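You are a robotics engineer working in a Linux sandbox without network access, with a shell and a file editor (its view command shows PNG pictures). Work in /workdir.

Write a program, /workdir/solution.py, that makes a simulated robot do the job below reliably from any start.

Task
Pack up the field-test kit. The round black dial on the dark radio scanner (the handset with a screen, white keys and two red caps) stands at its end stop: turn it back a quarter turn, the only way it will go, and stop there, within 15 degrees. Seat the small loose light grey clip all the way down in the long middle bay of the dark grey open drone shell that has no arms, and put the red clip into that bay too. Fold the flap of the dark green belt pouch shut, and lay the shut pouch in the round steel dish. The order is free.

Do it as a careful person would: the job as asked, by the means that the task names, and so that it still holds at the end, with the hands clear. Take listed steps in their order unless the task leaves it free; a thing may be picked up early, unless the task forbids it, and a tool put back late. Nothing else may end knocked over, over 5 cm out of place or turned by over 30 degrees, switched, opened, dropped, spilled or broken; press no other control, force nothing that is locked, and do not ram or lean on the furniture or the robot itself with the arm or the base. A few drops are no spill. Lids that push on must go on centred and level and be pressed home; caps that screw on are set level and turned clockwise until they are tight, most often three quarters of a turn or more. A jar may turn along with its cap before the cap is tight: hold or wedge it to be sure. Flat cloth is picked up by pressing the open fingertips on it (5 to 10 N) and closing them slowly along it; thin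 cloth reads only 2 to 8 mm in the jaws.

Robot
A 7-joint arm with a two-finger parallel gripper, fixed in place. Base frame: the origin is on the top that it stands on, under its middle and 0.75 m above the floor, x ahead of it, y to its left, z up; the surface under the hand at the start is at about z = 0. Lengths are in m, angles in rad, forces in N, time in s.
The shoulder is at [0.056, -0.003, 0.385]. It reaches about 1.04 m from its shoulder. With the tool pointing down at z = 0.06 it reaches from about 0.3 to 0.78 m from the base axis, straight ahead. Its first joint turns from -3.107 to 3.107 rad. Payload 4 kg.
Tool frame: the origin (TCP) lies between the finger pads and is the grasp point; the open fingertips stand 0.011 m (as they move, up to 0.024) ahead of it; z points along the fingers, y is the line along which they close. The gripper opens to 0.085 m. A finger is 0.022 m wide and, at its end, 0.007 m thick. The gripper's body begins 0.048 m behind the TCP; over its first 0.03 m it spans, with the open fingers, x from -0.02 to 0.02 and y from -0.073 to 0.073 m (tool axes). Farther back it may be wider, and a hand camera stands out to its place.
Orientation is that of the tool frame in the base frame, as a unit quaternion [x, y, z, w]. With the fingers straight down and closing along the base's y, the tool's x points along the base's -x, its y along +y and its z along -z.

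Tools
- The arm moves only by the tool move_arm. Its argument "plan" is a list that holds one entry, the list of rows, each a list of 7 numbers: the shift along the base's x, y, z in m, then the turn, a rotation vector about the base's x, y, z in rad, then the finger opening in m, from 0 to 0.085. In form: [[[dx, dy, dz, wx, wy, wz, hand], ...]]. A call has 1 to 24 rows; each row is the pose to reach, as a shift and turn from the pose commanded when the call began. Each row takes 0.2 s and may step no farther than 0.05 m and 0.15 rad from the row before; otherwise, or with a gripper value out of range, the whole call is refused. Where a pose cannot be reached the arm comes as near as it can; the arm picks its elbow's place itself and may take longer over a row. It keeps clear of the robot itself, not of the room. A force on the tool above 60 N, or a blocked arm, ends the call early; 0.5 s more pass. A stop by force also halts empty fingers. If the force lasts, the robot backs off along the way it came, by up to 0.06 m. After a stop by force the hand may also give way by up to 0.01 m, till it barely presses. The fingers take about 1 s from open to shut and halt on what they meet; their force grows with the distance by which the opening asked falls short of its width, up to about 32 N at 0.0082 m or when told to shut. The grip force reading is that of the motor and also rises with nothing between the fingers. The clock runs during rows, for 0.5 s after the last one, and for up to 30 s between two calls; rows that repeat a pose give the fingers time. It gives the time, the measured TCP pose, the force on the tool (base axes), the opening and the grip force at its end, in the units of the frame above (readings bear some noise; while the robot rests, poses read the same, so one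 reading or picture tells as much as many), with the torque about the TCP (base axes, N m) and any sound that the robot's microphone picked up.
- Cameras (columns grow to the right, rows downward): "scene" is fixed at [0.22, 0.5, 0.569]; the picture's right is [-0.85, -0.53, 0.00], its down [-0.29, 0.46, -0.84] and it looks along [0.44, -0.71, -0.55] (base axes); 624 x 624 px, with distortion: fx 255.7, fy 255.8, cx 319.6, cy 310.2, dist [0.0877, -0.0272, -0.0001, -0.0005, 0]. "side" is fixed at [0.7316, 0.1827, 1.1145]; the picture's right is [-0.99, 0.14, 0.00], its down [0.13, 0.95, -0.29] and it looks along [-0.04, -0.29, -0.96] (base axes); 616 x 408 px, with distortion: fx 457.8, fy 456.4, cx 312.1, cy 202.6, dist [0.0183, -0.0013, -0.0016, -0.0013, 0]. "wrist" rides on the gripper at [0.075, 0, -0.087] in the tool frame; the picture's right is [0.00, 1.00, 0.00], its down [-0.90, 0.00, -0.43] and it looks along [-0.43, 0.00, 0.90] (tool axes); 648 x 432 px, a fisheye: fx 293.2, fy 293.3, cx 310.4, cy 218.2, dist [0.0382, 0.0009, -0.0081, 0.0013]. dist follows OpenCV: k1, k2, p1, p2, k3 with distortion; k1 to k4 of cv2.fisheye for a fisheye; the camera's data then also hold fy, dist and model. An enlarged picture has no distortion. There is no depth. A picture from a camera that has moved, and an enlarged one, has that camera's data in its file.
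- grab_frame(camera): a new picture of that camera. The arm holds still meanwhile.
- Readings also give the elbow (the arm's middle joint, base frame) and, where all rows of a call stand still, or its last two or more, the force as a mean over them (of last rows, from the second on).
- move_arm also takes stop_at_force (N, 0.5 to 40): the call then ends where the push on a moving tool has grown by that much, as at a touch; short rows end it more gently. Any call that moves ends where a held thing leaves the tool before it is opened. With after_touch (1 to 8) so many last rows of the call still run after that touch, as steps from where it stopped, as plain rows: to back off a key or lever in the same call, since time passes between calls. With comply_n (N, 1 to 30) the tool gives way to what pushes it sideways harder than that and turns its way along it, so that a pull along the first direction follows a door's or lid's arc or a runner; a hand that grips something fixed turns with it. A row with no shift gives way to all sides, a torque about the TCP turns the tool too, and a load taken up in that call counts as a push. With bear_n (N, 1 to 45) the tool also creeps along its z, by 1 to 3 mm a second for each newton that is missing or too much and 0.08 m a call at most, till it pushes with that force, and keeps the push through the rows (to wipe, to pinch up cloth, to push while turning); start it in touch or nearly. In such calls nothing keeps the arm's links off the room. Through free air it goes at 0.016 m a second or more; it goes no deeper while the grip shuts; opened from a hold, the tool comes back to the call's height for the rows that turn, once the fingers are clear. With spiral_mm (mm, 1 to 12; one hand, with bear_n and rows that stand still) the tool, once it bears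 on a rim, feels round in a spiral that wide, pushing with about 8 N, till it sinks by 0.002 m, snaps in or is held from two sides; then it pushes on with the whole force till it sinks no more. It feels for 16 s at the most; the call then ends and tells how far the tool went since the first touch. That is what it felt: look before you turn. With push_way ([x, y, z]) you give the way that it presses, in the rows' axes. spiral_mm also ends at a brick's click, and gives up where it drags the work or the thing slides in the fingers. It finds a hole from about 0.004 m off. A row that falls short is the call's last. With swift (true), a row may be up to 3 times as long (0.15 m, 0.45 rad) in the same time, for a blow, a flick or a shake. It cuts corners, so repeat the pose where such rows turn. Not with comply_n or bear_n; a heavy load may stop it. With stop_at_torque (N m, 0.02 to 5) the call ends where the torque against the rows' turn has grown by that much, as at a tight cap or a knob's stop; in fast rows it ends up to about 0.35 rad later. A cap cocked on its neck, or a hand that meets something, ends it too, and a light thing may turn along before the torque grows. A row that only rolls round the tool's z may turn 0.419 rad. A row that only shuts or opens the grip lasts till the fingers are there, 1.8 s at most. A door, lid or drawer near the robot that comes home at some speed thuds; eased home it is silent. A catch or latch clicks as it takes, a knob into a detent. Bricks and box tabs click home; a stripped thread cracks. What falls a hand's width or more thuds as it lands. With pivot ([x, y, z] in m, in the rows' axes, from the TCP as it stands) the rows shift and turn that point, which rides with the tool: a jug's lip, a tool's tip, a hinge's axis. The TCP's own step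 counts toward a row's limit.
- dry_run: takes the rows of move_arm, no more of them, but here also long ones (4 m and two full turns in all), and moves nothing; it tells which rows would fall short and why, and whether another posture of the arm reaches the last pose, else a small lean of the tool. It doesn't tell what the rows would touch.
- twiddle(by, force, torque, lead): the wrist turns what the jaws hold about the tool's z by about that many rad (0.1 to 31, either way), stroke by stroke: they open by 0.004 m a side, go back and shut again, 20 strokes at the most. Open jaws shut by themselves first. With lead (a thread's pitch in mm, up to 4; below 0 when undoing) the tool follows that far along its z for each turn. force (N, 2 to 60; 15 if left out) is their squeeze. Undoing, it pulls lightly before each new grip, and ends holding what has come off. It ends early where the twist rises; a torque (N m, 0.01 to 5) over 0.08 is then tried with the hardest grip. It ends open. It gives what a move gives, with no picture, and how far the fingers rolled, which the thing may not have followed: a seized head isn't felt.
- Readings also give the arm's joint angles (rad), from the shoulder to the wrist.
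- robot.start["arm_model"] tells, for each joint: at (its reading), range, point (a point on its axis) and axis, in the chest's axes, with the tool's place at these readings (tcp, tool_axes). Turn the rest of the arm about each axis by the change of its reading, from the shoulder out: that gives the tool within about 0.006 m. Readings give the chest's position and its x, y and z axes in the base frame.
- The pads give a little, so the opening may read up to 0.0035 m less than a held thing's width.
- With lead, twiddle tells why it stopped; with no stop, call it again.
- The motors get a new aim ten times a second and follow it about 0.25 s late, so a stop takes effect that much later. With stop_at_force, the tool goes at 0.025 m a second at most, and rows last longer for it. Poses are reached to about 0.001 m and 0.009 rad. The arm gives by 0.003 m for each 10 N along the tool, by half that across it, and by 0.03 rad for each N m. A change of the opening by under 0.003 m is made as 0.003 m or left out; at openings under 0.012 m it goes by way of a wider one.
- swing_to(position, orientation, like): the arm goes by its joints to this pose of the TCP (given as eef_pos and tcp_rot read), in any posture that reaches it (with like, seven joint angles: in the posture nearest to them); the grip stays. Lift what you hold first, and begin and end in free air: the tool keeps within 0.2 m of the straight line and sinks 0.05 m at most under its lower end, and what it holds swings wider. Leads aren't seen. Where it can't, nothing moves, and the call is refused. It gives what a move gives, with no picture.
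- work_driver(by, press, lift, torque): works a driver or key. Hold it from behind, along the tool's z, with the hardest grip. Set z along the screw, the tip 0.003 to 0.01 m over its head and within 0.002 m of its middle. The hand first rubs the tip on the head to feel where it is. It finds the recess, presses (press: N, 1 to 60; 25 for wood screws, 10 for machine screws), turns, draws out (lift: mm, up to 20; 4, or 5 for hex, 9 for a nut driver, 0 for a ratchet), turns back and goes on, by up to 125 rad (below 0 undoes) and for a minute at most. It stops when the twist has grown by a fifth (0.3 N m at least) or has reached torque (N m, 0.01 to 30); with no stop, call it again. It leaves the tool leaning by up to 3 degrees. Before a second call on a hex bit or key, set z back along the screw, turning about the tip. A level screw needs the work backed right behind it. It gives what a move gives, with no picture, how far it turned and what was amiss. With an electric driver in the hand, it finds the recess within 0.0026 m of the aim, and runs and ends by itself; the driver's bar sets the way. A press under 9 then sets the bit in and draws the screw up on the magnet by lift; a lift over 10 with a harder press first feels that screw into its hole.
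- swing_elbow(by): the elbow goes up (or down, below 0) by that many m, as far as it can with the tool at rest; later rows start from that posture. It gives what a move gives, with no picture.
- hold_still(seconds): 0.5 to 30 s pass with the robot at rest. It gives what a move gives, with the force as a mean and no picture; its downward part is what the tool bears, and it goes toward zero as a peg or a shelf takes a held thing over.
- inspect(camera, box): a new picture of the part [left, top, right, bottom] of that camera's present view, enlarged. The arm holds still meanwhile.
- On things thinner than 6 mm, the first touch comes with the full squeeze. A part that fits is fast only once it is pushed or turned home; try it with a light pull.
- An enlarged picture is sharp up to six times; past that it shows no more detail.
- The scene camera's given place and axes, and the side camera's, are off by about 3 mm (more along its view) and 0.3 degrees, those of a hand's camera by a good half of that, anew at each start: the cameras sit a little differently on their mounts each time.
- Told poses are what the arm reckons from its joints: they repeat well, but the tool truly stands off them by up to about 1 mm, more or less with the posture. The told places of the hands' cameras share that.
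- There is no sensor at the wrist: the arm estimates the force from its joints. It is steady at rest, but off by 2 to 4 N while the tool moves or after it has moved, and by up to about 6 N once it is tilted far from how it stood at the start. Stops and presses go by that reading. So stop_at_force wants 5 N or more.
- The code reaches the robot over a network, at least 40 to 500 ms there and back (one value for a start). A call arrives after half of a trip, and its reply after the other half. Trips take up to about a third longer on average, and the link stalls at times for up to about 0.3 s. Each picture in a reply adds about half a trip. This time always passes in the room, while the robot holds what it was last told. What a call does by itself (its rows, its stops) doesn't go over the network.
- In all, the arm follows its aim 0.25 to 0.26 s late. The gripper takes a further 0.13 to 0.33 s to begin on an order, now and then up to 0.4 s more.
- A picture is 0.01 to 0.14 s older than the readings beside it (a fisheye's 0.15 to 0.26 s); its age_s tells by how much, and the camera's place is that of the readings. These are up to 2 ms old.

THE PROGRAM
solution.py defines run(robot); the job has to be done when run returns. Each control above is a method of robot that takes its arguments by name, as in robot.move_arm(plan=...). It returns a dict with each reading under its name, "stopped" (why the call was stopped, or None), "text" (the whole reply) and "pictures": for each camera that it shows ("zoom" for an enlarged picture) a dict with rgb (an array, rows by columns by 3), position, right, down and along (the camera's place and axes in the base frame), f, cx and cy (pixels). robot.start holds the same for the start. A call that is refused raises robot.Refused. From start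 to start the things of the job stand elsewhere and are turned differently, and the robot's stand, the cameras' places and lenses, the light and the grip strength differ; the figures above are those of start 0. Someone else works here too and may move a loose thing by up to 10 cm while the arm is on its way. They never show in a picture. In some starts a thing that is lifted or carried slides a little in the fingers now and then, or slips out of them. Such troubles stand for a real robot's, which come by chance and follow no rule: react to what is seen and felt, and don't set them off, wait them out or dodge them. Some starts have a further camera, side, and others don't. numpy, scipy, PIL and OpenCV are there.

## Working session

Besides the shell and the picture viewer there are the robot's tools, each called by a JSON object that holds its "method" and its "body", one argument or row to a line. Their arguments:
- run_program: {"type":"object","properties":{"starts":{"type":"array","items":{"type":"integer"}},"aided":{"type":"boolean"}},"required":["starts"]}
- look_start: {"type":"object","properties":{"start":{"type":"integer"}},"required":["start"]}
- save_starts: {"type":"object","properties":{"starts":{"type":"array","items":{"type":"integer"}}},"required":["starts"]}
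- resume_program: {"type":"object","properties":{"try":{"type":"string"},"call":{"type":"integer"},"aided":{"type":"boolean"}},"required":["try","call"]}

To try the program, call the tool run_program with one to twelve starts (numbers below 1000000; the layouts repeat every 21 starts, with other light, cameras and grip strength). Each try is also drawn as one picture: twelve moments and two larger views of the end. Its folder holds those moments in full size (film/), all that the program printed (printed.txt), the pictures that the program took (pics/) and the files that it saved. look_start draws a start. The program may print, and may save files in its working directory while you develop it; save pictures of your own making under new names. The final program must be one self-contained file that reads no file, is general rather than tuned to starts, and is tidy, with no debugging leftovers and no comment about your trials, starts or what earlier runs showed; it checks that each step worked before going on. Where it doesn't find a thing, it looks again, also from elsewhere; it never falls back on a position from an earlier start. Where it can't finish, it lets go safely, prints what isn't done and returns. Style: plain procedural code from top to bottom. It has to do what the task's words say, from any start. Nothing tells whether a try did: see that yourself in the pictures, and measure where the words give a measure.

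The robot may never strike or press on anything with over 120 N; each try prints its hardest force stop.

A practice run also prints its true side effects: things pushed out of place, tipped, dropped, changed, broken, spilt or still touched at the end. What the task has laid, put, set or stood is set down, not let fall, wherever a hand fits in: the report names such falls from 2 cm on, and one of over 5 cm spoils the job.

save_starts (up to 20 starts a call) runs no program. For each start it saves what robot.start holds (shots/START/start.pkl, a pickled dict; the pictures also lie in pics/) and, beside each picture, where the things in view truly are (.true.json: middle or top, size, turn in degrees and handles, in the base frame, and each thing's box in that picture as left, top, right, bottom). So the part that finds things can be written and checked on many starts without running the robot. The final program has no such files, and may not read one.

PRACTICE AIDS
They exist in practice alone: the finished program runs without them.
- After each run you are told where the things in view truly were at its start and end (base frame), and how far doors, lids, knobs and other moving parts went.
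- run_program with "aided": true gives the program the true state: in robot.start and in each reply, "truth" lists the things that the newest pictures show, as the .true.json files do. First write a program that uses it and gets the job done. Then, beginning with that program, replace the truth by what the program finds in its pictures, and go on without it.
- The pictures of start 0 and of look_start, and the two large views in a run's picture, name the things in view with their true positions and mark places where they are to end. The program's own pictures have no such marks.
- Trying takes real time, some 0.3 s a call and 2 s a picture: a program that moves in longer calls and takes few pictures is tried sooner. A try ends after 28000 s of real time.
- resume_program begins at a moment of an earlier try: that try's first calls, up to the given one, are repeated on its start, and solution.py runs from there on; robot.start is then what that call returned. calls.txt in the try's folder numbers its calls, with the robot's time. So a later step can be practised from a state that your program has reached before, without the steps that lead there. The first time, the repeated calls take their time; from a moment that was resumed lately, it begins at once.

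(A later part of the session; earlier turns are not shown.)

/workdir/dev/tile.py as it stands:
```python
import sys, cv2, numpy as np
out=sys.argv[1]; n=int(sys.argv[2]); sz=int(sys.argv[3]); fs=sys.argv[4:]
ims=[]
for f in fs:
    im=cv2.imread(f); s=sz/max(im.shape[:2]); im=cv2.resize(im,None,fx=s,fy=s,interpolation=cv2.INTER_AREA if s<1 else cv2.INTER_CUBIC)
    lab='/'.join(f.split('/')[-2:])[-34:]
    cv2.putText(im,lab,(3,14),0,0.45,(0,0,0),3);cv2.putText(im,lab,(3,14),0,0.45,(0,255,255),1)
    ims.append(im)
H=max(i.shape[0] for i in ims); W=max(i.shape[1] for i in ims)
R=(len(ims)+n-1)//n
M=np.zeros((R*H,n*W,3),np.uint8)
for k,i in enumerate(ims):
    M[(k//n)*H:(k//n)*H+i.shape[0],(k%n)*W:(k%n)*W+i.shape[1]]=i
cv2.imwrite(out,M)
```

View /workdir/dev/m1.png

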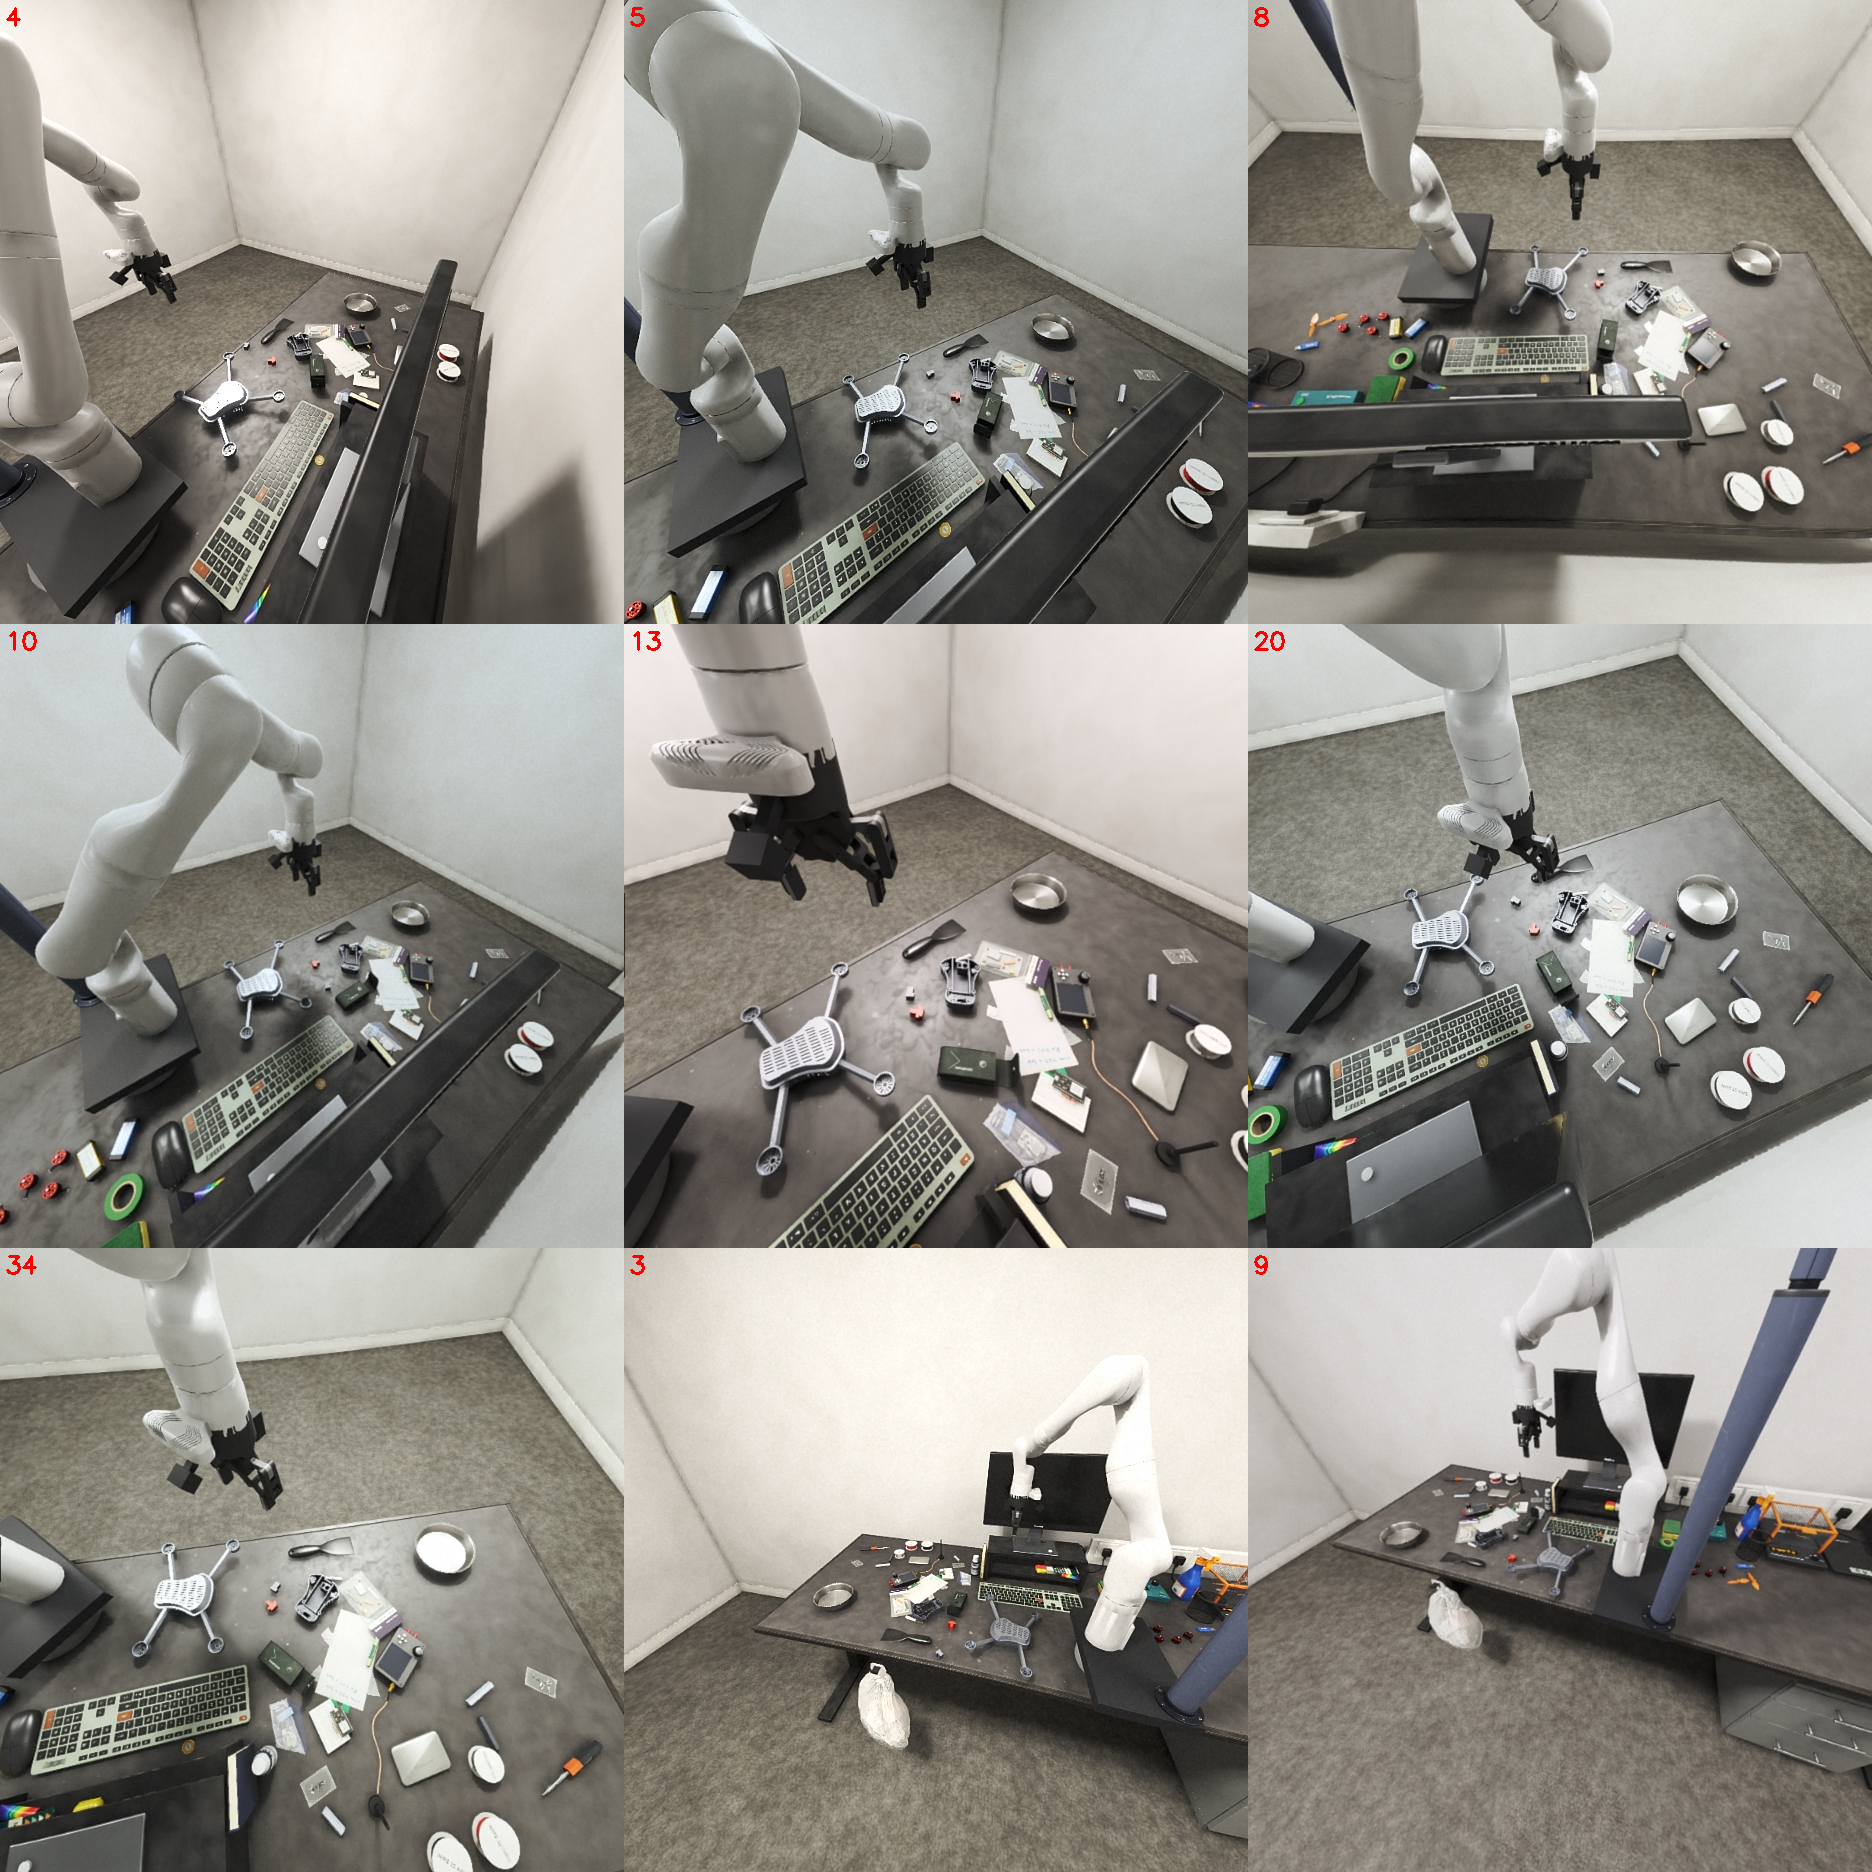

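```bash
cd /workdir; cat > dev/base2.py <<'E'
import numpy as np, cv2, pickle, os
from scipy.spatial.transform import Rotation as Rot
class S: pass
CAM=np.array([0.075,0,-0.087])
def heading(a): return np.array([np.cos(a),np.sin(a)])
def wrap(a): return (a+np.pi)%(2*np.pi)-np.pi
def rotm(yaw,lean=(0,0)):
    return (Rot.from_rotvec([lean[1],-lean[0],0])*Rot.from_euler('z',yaw)).as_matrix()@np.diag([1.,-1,-1])
def tip(w): return 0.011+np.sqrt(0.0575**2-(w/2-0.0055)**2)-0.044
def note(r):
    S.last=r
    S.p=np.array(r['eef_pos']); S.R=Rot.from_quat(r['tcp_rot']).as_matrix()
    z=S.R[:,2]; h=np.hypot(z[0],z[1]); S.lean=z[:2]/max(h,1e-9)*np.arctan2(h,-z[2])
    x=Rot.from_rotvec([-S.lean[1],S.lean[0],0]).apply(S.R[:,0])
    S.yaw+=wrap(np.arctan2(x[1],x[0])-S.yaw)
    return r
def init(robot):
    S.robot=robot; j=robot.start['joint angles']; S.yaw=j[0]+j[6]; note(robot.start); S.hand=0.085; S.n=0
def path(poses,hold=0,**kw):
    poses=list(poses)+[poses[-1]]*hold
    while poses:
        now,poses=poses[:22],poses[22:]
        rows=[[*map(float,p-S.p),*map(float,Rot.from_matrix(rotm(y,l)@S.R.T).as_rotvec()),float(S.hand)] for p,y,l in now]
        r=S.robot.move_arm(plan=[rows],**kw)
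        if not r['stopped']: S.yaw=now[-1][1]
        note(r)
        if r['stopped']: break
    return r
def move(p=None,yaw=None,lean=None,hand=None,step=0.04,astep=0.13,hold=0,**kw):
    if hand is not None: S.hand=hand
    p=S.p if p is None else np.asarray(p,float); yaw=S.yaw if yaw is None else yaw; lean=S.lean if lean is None else np.asarray(lean,float)
    n=int(max(1,np.ceil(np.linalg.norm(p-S.p)/step),np.ceil(np.hypot(yaw-S.yaw,np.linalg.norm(lean-S.lean))/astep)))
    r=path([(S.p+(p-S.p)*t,S.yaw+(yaw-S.yaw)*t,S.lean+(lean-S.lean)*t) for t in np.arange(1,n+1)/n],hold,**kw)
    print(f"move {np.round(p,4)} y{np.degrees(yaw):.0f} l{np.degrees(np.linalg.norm(lean)):.0f} err {np.round((S.p-p)*1000,1)} {np.degrees(S.yaw-yaw):.1f} F {r['contact_force']} w {r['grip_width']} g {r['gripper_force']} J {np.round(r['joint angles'],2)} t {r['clock']}", r['stopped'] or '', r.get('sound',''))
    return r
def grip(w):
    S.hand=w
    r=note(S.robot.move_arm(plan=[[[0,0,0,0,0,0,float(w)]]]))
    print('grip',w,r['grip_width'],r['gripper_force'],r['contact_force'],r['clock'],r['stopped'] or '')
    return r
def save(name,pic,r=None):
    S.n+=1
    pickle.dump({'pic':pic,'r':{k:v for k,v in (r or S.last).items() if k!='pictures'}},open(f'{S.n:02d}_{name}.pkl','wb'))
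    cv2.imwrite(f'{S.n:02d}_{name}.png',pic['rgb'][:,:,::-1])
def project(cam,P):
    P=np.asarray(P,float); d=P-cam['position']
    x=d@cam['right']; y=d@cam['down']; z=d@cam['along']
    m=cam.get('model'); k=cam.get('dist')
    if m=='fisheye':
        r=np.hypot(x,y)+1e-12; t=np.arctan2(r,z); t2=t*t
        s=t*(1+t2*(k[0]+t2*(k[1]+t2*(k[2]+t2*k[3]))))/r; u=x*s; v=y*s
    else:
        u=x/z; v=y/z
        if m=='radial':
            r2=u*u+v*v; g=1+r2*(k[0]+r2*(k[1]+r2*k[4]))
            u,v=u*g+2*k[2]*u*v+k[3]*(r2+2*u*u), v*g+k[2]*(r2+2*v*v)+2*k[3]*u*v
    return np.stack([cam['cx']+cam['f']*u,cam['cy']+cam.get('fy',cam['f'])*v],-1)
def camera(name):
    c=dict(S.robot.start['pictures'][name])
    if name=='wrist':
        R0=Rot.from_quat(S.robot.start['tcp_rot']).as_matrix(); D=S.R@R0.T
        c['position']=S.p+D@(c['position']-S.robot.start['eef_pos'])
        for k in ('right','down','along'): c[k]=D@c[k]
    return c
def zoom(name,camname,P,size):
    cam=camera(camname)
    c=project(cam,P); h=size/2/np.linalg.norm(np.asarray(P)-cam['position'])*cam['f']
    H,W=cam['rgb'].shape[:2]
    box=[int(max(0,c[0]-h)),int(max(0,c[1]-h)),int(min(W,c[0]+h)),int(min(H,c[1]+h))]
    r=S.robot.inspect(camera=camname,box=box); S.pr=r
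    save(name,r['pictures']['zoom'],r); return r
def truth(r,name):
    for t in r['truth']:
        if t['name']==name: return t
def near(yaw,ref,period=2*np.pi): return ref+(yaw-ref+period/2)%period-period/2
E
cat > dev/e1.py <<'E'
def run(robot):
    init(robot)
    st=robot.start
    move([0.55,-0.05,0.25]); move(yaw=0,lean=[0,0])
    for w in (0.085,0.048,0.02,0.0):
        grip(w); zoom('fing','wrist',S.p+[0,0,-0.01],0.13)
    # flap
    t=truth(st,'nylon belt pouch'); c=np.array(t['centre'][:2]); a=np.radians(t['yaw']); u=heading(a)
    yaw=near(a+np.pi,0)
    def at(phi,d=0.0):
        x,z=0.036+d,0.0425
        return np.r_[c+u*(0.0505+x*np.cos(phi)-z*np.sin(phi)+0.011),0.002+x*np.sin(phi)+z*np.cos(phi)+tip(0)]
    move(at(0,0.008)+[0,0,0.06],yaw)
    move(at(0,0.008),step=0.02)
    for ph in (0,15,30,50,70,85,91):
        r=move(at(np.radians(ph)),step=0.004)
        r=zoom('flap','scene',[0.55,-0.2,0.04],0.2); print(truth(r,'pouch flap'),truth(r,'nylon belt pouch'))
    r=move(S.p-[0,0,0.008],step=0.001,stop_at_force=8); print(r['text'])
    r=zoom('flap','scene',[0.55,-0.2,0.04],0.2); print(truth(r,'pouch flap'),truth(r,'nylon belt pouch'))
    move(S.p+[0,0,0.1])
    r=zoom('flap','wrist',[*c,0.03],0.16); print(truth(r,'pouch flap'),truth(r,'nylon belt pouch'))
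    # dial
    d=np.array(truth(st,'scanner tuning dial')['centre']); d[2]=0.0295
    b=np.arctan2(d[1],d[0]-0.06); th=np.radians(38)
    def pose(a,w=0.02,back=0):
        R=rotm(a,heading(a)*th)
        return d-R[:,2]*(tip(w)+back)+R[:,0]*0.011, a, heading(a)*th
    for k in range(2):
        a0=b-np.radians(22.5)
        grip(0.04)
        p,y,l=pose(a0); move(p+[0,0,0.06],y,l)
        zoom('dial','wrist',d,0.1)
        move(p,y,l,step=0.015)
        zoom('dial','wrist',d,0.06)
        grip(0.016)
        r=zoom('dial','side',d,0.25); print(truth(r,'scanner tuning dial'),truth(r,'radio scanner'))
        r=path([pose(a0+np.radians(45)*t) for t in np.arange(1,16)/15]); print(r['text'])
        r=zoom('dial','wrist',d,0.06); print(truth(r,'scanner tuning dial'),truth(r,'radio scanner'))
        grip(0.04)
        move(S.p+[0,0,0.05])
    r=zoom('dial','wrist',d,0.1); print(truth(r,'scanner tuning dial'),truth(r,'radio scanner'))
E
cat dev/base2.py dev/e1.py > solution.py
```

```text
(no output)
```

{"method": "run_program", "body": {
  "starts": [0],
  "aided": true
}}

```text
start 0: the program ran to its end; ended at 78 s after 54 calls; force stops 0; side effects: none; picture: runs/005_start0/film.png
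truly, at the start (base frame, m): scanner tuning dial middle [0.847, -0.235, 0.034], turned to 180.0 degrees (shut 0.0, open 180.0); grey printed clip middle [0.499, -0.023, 0.01], turned -84.0 degrees; spare shell bay top [0.647, -0.063, 0.002], turned -131.0 degrees; red printed clip middle [0.526, -0.094, 0.011], turned 156.0 degrees; pouch flap middle [0.522, -0.218, 0.019], turned to -0.0 degrees (shut 93.0, open 0.0); nylon belt pouch middle [0.585, -0.176, 0.016], turned -146.0 degrees; steel parts dish middle [1.037, 0.067, 0.021], turned 139.0 degrees; desktop computer middle [0.237, -0.473, 0.341], turned -178.0 degrees; computer power button middle [0.171, -0.435, 0.147], slid to -0.0 (shut 0.0, open 0.002); monitor riser middle [0.237, -0.453, 0.069], turned -178.0 degrees; earbud case lid middle [0.21, -0.405, 0.066], turned to -0.0 degrees (shut 0.0, open 110.0); earbud case middle [0.188, -0.406, 0.066], turned -178.0 degrees; lid middle [0.493, -0.379, 0.099], turned 155.0 degrees; pocket notebook middle [0.459, -0.399, 0.072], turned -178.0 degrees; f eight key middle [0.278, -0.31, 0.01], slid to -0.0 (shut 0.0, open 0.001); f seven key middle [0.296, -0.309, 0.01], slid to -0.0 (shut 0.0, open 0.001)
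truly, at the end (base frame, m): scanner tuning dial middle [0.845, -0.233, 0.034], turned to 90.9 degrees (shut 0.0, open 180.0); grey printed clip middle [0.499, -0.023, 0.01], turned -84.0 degrees; spare shell bay top [0.647, -0.063, 0.002], turned -131.0 degrees; red printed clip middle [0.526, -0.094, 0.011], turned 156.0 degrees; pouch flap middle [0.559, -0.194, 0.027], turned to 93.0 degrees (shut 93.0, open 0.0); nylon belt pouch middle [0.586, -0.176, 0.016], turned -146.0 degrees; steel parts dish middle [1.037, 0.067, 0.021], turned 139.0 degrees; scanner sweep button middle [0.824, -0.207, 0.029], slid to -0.0 (shut 0.0, open 0.001); scanner level down button middle [0.811, -0.208, 0.029], slid to -0.0 (shut 0.0, open 0.001); scanner power button middle [0.818, -0.201, 0.029], slid to -0.0 (shut 0.0, open 0.001); dust cap middle [0.854, -0.197, 0.017], turned -135.0 degrees; radio scanner middle [0.805, -0.237, 0.013], turned -135.0 degrees; felt marker middle [0.763, -0.197, 0.006], turned -56.0 degrees; aerial plug middle [0.766, -0.307, 0.01], turned -135.0 degrees; washer bag middle [0.73, -0.279, 0.001], turned 180.0 degrees; handwritten note middle [0.697, -0.216, 0.001], its own corners [[0.794, -0.155, 0.001], [0.698, -0.102, 0.0], [0.601, -0.277, 0.002], [0.697, -0.33, 0.002]], 100% lying open
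truly, parts that move: scanner tuning dial turns from 0 (shut) to 180 (open) degrees: 180 at the start, 90.9 to 180 on the way, 90.9 at the end; pouch flap turns from 93 (shut) to 0 (open) degrees: -0 at the start, -0 to 93 on the way, 93 at the end; computer power button slides from 0 (shut) to 2 (open) mm: -0 at the start, -0 to -0 on the way, -0 at the end; earbud case lid turns from 0 (shut) to 110 (open) degrees: -0 at the start, -0 to -0 on the way, -0 at the end; f eight key slides from 0 (shut) to 1 (open) mm: -0 at the start, -0 to -0 on the way, -0 at the end; f seven key slides from 0 (shut) to 1 (open) mm: -0 at the start, -0 to -0 on the way, -0 at the end; left control key slides from 0 (shut) to 1 (open) mm: -0 at the start, -0 to -0 on the way, -0 at the end; left shift key slides from 0 (shut) to 1 (open) mm: -0 at the start, -0 to -0 on the way, -0 at the end
shut_open': [0.0, 180.0]} {'name': 'radio scanner', 'centre': [0.807, -0.238, 0.013], 'size': [0.113, 0.071, 0.026], 'yaw': -135.0, 'tilt': 0, 'foot_top_z': [0.0, 0.026]}
grip 0.04 0.04 0.0 [1.4, 0.7, -0.4] 59.0 
move [ 0.8405 -0.2355  0.1056] y6 l38 err [-0.3 -0.2  0.3] -0.1 F [0.3, 1.0, -0.6] w 0.04 g 0.1 J [-0.72  1.36 -0.88  0.99  0.92  0.49  0.08] t 60.2  
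grip 0.04 0.04 0.1 [0.6, 0.7, -0.4] 61.2 
move [ 0.8421 -0.231   0.1154] y-39 l38 err [0.1 0.9 0.5] -0.0 F [-0.6, -0.3, 0.8] w 0.04 g 0.0 J [-0.22  1.18 -0.1   1.01  0.88  0.49 -1.18] t 63.8  
move [ 0.8421 -0.231   0.0554] y-39 l38 err [-0.4 -1.  -0.6] 0.1 F [0.3, 1.4, 1.8] w 0.04 g 0.1 J [-0.19  1.29 -0.04  0.99  0.94  0.41 -1.28] t 66.8  
grip 0.016 0.022 18.5 [2.4, -0.2, 0.9] 70.1 
{'name': 'scanner tuning dial', 'centre': [0.845, -0.235, 0.034], 'handles': [[0.845, -0.235, 0.035]], 'moves': 'turns', 'axis': [0.0, 0.0, -1.0], 'pivot': [0.845, -0.235, 0.026], 'now': 134.0, 'shut_open': [0.0, 180.0]} {'name': 'radio scanner', 'centre': [0.805, -0.238, 0.013], 'size': [0.113, 0.071, 0.026], 'yaw': -137.0, 'tilt': 0, 'foot_top_z': [0.0, 0.026]}
clock: 74.4
eef_pos: [0.8411, -0.2336, 0.0555]
tcp_rot: [0.944, 0.048, 0.325, -0.016]
contact_force: [1.5, 3.5, 3.2]
ft_torque: [-0.25, 0.19, -0.27]
grip_width: 0.0216
gripper_force: 18.5
joint angles: [-0.717, 1.461, -0.892, 0.967, 1.025, 0.44, 0.037]
elbow: [0.3701, -0.2799, 0.4361]
joints allow a turn about the tool's z of: [4.363, -3.142]
chest position: [-0.0002, 0.0001, 0.3847]
chest axes: [[1.0, 0.0, 0.0001], [0.0, 1.0, 0.0], [-0.0001, 0.0, 1.0]]
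{'name': 'scanner tuning dial', 'centre': [0.845, -0.233, 0.034], 'handles': [[0.845, -0.233, 0.035]], 'moves': 'turns', 'axis': [0.0, 0.0, -1.0], 'pivot': [0.845, -0.233, 0.026], 'now': 91.0, 'shut_open': [0.0, 180.0]} {'name': 'radio scanner', 'centre': [0.805, -0.237, 0.013], 'size': [0.113, 0.071, 0.026], 'yaw': -135.0, 'tilt': 0, 'foot_top_z': [0.0, 0.026]}
grip 0.04 0.04 0.0 [1.8, 0.4, -1.7] 76.3 
move [ 0.841  -0.2345  0.1049] y6 l38 err [ 0.1 -0.6  0. ] -0.1 F [1.7, 0.7, -0.4] w 0.04 g 0.0 J [-0.74  1.39 -0.94  0.99  1.02  0.51  0.02] t 77.6  
{'name': 'scanner tuning dial', 'centre': [0.845, -0.233, 0.034], 'handles': [[0.845, -0.233, 0.035]], 'moves': 'turns', 'axis': [0.0, 0.0, -1.0], 'pivot': [0.845, -0.233, 0.026], 'now': 90.9, 'shut_open': [0.0, 180.0]} {'name': 'radio scanner', 'centre': [0.805, -0.237, 0.013], 'size': [0.113, 0.071, 0.026], 'yaw': -135.0, 'tilt': 0, 'foot_top_z': [0.0, 0.026]}
```

```bash
cd /workdir; cut -c1-420 runs/005_start0/printed.txt | sed -e "s/'handles.*'now'/now/; s/'size': \[[^]]*\], //g" | head -70; cd runs/005_start0; python3 ../../dev/tile.py ../../dev/m1.png 5 390 *_fing.png *_flap.png *_dial.png
```

```text
move [ 0.55 -0.05  0.25] y-180 l0 err [-0.2 -0.7 -0.1] 0.0 F [0.2, 0.8, 0.1] w 0.0853 g 0.0 J [ 0.02  0.58  0.2   1.59 -0.13  0.98 -2.92] t 3.7  
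move [ 0.5498 -0.0507  0.2499] y0 l0 err [-0.4 -0.1 -0.2] -0.2 F [-0.3, -0.6, 0.5] w 0.0853 g 0.0 J [-0.48  0.67 -0.62  1.57  0.43  1.03 -0.26] t 11.1  
grip 0.085 0.0853 0.1 [-0.5, -0.6, 0.8] 12.1 
grip 0.048 0.0482 0.0 [-0.5, -0.5, 0.8] 14.4 
grip 0.02 0.0205 0.1 [-0.6, -0.5, 0.8] 16.3 
grip 0.0 0.0 22.9 [-0.5, -0.6, 0.8] 18.3 
move [ 0.4975 -0.235   0.1287] y34 l0 err [1.3 0.3 1.1] -0.2 F [-1.5, 0.3, 0.3] w 0.0 g 23.5 J [-0.88  0.91 -0.66  1.65  0.71  0.83  0.51] t 21.5  
move [ 0.4975 -0.235   0.0687] y34 l0 err [-1.2 -0.7 -0.8] 0.0 F [2.1, 0.0, 2.7] w 0.0 g 23.3 J [-0.84  1.   -0.57  1.67  0.78  0.71  0.46] t 23.9  
move [ 0.5042 -0.2305  0.0687] y34 l0 err [ 0.1  0.6 -0.5] 0.0 F [0.0, -1.4, 0.4] w 0.0 g 23.2 J [-0.82  1.01 -0.57  1.65  0.77  0.72  0.45] t 25.3  
{'name': 'pouch flap', 'centre': [0.522, -0.218, 0.019], now: -0.0, 'shut_open': [93.0, 0.0]} {'name': 'nylon belt pouch', 'centre': [0.585, -0.176, 0.016], 'yaw': -146.0, 'tilt': 0, 'foot_top_z': [0.0, 0.033]}
move [ 0.5143 -0.2237  0.0766] y34 l0 err [ 0.2 -0.3  0.2] 0.0 F [-0.3, 1.4, 0.0] w 0.0 g 22.9 J [-0.82  1.01 -0.6   1.63  0.78  0.76  0.44] t 27.4  
{'name': 'pouch flap', 'centre': [0.525, -0.216, 0.024], now: 12.6, 'shut_open': [93.0, 0.0]} {'name': 'nylon belt pouch', 'centre': [0.586, -0.176, 0.016], 'yaw': -146.0, 'tilt': 0, 'foot_top_z': [0.0, 0.033]}
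move [ 0.5258 -0.2159  0.081 ] y34 l0 err [0.3 0.1 0.7] 0.0 F [-1.5, 0.1, -0.4] w 0.0 g 23.6 J [-0.79  1.01 -0.61  1.6   0.76  0.78  0.43] t 29.5  
{'name': 'pouch flap', 'centre': [0.531, -0.212, 0.029], now: 27.7, 'shut_open': [93.0, 0.0]} {'name': 'nylon belt pouch', 'centre': [0.586, -0.176, 0.016], 'yaw': -146.0, 'tilt': 0, 'foot_top_z': [0.0, 0.033]}
move [ 0.5418 -0.2051  0.0811] y34 l0 err [-0.4 -0.3 -0.4] 0.0 F [-0.1, 0.0, 1.4] w 0.0 g 23.5 J [-0.75  1.02 -0.61  1.56  0.75  0.8   0.42] t 31.7  
{'name': 'pouch flap', 'centre': [0.539, -0.207, 0.033], now: 47.5, 'shut_open': [93.0, 0.0]} {'name': 'nylon belt pouch', 'centre': [0.586, -0.176, 0.016], 'yaw': -146.0, 'tilt': 0, 'foot_top_z': [0.0, 0.033]}
move [ 0.5569 -0.1949  0.0746] y34 l0 err [-0.1  0.2 -0.6] 0.0 F [-1.4, -0.2, 0.4] w 0.0 g 23.7 J [-0.71  1.05 -0.6   1.52  0.74  0.81  0.4 ] t 34.0  
{'name': 'pouch flap', 'centre': [0.549, -0.2, 0.033], now: 68.3, 'shut_open': [93.0, 0.0]} {'name': 'nylon belt pouch', 'centre': [0.586, -0.176, 0.016], 'yaw': -146.0, 'tilt': 0, 'foot_top_z': [0.0, 0.033]}
move [ 0.5665 -0.1885  0.0658] y34 l0 err [-0.1 -0.2  0.6] 0.0 F [-1.2, -0.4, -0.7] w 0.0 g 23.5 J [-0.68  1.07 -0.59  1.49  0.74  0.81  0.4 ] t 36.0  
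{'name': 'pouch flap', 'centre': [0.555, -0.196, 0.03], now: 82.0, 'shut_open': [93.0, 0.0]} {'name': 'nylon belt pouch', 'centre': [0.586, -0.176, 0.016], 'yaw': -146.0, 'tilt': 0, 'foot_top_z': [0.0, 0.033]}
move [ 0.5698 -0.1863  0.0615] y34 l0 err [ 1.  -0.4  0.1] 0.0 F [-1.5, -1.0, 0.4] w 0.0 g 23.4 J [-0.67  1.08 -0.59  1.48  0.74  0.81  0.39] t 37.9  
{'name': 'pouch flap', 'centre': [0.559, -0.194, 0.027], now: 93.0, 'shut_open': [93.0, 0.0]} {'name': 'nylon belt pouch', 'centre': [0.586, -0.176, 0.016], 'yaw': -146.0, 'tilt': 0, 'foot_top_z': [0.0, 0.033]}
move [ 0.5708 -0.1867  0.0536] y34 l0 err [-0.3  0.2  6.2] 0.0 F [-0.1, 0.3, 2.4] w 0.0 g 21.6 J [-0.67  1.09 -0.59  1.48  0.74  0.8   0.39] t 40.6 stopped in row 7: the force on the tool changed by as much as was asked; the commanded pose now lies on the row's line, as far along as the tool got 
clock: 40.6
eef_pos: [0.5705, -0.1865, 0.0598]
tcp_rot: [0.957, 0.291, 0.0, 0.0]
contact_force: [-0.1, 0.3, 2.4]
ft_torque: [-0.1, -0.12, 0.0]
grip_width: 0.0
gripper_force: 21.6
joint angles: [-0.674, 1.086, -0.586, 1.48, 0.745, 0.805, 0.394]
elbow: [0.346, -0.236, 0.5839]
joints allow a turn about the tool's z of: [4.712, -2.967]
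chest position: [-0.0002, 0.0001, 0.3847]
chest axes: [[1.0, 0.0, 0.0], [0.0, 1.0, 0.0], [0.0, 0.0, 1.0]]
stopped in row 7: the force on the tool changed by as much as was asked; the commanded pose now lies on the row's line, as far along as the tool got
{'name': 'pouch flap', 'centre': [0.559, -0.194, 0.027], now: 93.0, 'shut_open': [93.0, 0.0]} {'name': 'nylon belt pouch', 'centre': [0.586, -0.176, 0.016], 'yaw': -146.0, 'tilt': 0, 'foot_top_z': [0.0, 0.033]}
move [ 0.5705 -0.1865  0.1598] y34 l0 err [-1.1  0.1 -0.4] 0.0 F [-2.0, -0.4, 0.4] w 0.0 g 23.0 J [-0.71  0.92 -0.66  1.46  0.64  0.98  0.47] t 42.5  
{'name': 'pouch flap', 'centre': [0.559, -0.194, 0.027], now: 93.0, 'shut_open': [93.0, 0.0]} {'name': 'nylon belt pouch', 'centre': [0.586, -0.176, 0.016], 'yaw': -146.0, 'tilt': 0, 'foot_top_z': [0.0, 0.033]}
grip 0.04 0.04 0.1 [-1.0, -1.5, 1.0] 44.8 
move [ 0.8421 -0.231   0.1154] y-39 l38 err [ 0.5 -0.3  0.2] 0.0 F [-0.5, 0.8, 0.7] w 0.04 g 0.1 J [-0.15  1.18  0.05  1.02  0.68  0.43 -1.07] t 48.0  
move [ 0.8421 -0.231   0.0554] y-39 l38 err [-0.2  1.2 -0.2] 0.1 F [0.4, -0.8, 0.4] w 0.04 g 0.1 J [-0.12  1.29  0.12  0.99  0.68  0.36 -1.13] t 50.3  
grip 0.016 0.0216 18.8 [0.7, -0.4, 0.2] 52.9 
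{'name': 'scanner tuning dial', 'centre': [0.847, -0.235, 0.034], now: 180.0, 'shut_open': [0.0, 180.0]} {'name': 'radio scanner', 'centre': [0.807, -0.238, 0.013], 'yaw': -136.0, 'tilt': 0, 'foot_top_z': [0.0, 0.026]}
clock: 57.2
eef_pos: [0.8406, -0.2355, 0.0557]
tcp_rot: [0.945, 0.049, 0.324, -0.016]
contact_force: [2.5, 1.6, -0.9]
ft_torque: [-0.24, 0.04, -0.3]
grip_width: 0.0216
gripper_force: 18.5
joint angles: [-0.7, 1.436, -0.82, 0.963, 0.897, 0.414, 0.108]
elbow: [0.374, -0.274, 0.446]
joints allow a turn about the tool's z of: [4.363, -3.142]
chest position: [-0.0002, 0.0001, 0.3847]
chest axes: [[1.0, 0.0, 0.0], [0.0, 1.0, 0.0], [0.0, 0.0, 1.0]]
{'name': 'scanner tuning dial', 'centre': [0.847, -0.234, 0.034], now: 135.0, 'shut_open': [0.0, 180.0]} {'name': 'radio scanner', 'centre': [0.807, -0.238, 0.013], 'yaw': -135.0, 'tilt': 0, 'foot_top_z': [0.0, 0.026]}
grip 0.04 0.04 0.0 [1.4, 0.7, -0.4] 59.0 
move [ 0.8405 -0.2355  0.1056] y6 l38 err [-0.3 -0.2  0.3] -0.1 F [0.3, 1.0, -0.6] w 0.04 g 0.1 J [-0.72  1.36 -0.88  0.99  0.92  0.49  0.08] t 60.2  
grip 0.04 0.04 0.1 [0.6, 0.7, -0.4] 61.2 
move [ 0.8421 -0.231   0.1154] y-39 l38 err [0.1 0.9 0.5] -0.0 F [-0.6, -0.3, 0.8] w 0.04 g 0.0 J [-0.22  1.18 -0.1   1.01  0.88  0.49 -1.18] t 63.8  
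move [ 0.8421 -0.231   0.0554] y-39 l38 err [-0.4 -1.  -0.6] 0.1 F [0.3, 1.4, 1.8] w 0.04 g 0.1 J [-0.19  1.29 -0.04  0.99  0.94  0.41 -1.28] t 66.8  
grip 0.016 0.022 18.5 [2.4, -0.2, 0.9] 70.1 
{'name': 'scanner tuning dial', 'centre': [0.845, -0.235, 0.034], now: 134.0, 'shut_open': [0.0, 180.0]} {'name': 'radio scanner', 'centre': [0.805, -0.238, 0.013], 'yaw': -137.0, 'tilt': 0, 'foot_top_z': [0.0, 0.026]}
clock: 74.4
eef_pos: [0.8411, -0.2336, 0.0555]
tcp_rot: [0.944, 0.048, 0.325, -0.016]
contact_force: [1.5, 3.5, 3.2]
ft_torque: [-0.25, 0.19, -0.27]
grip_width: 0.0216
```

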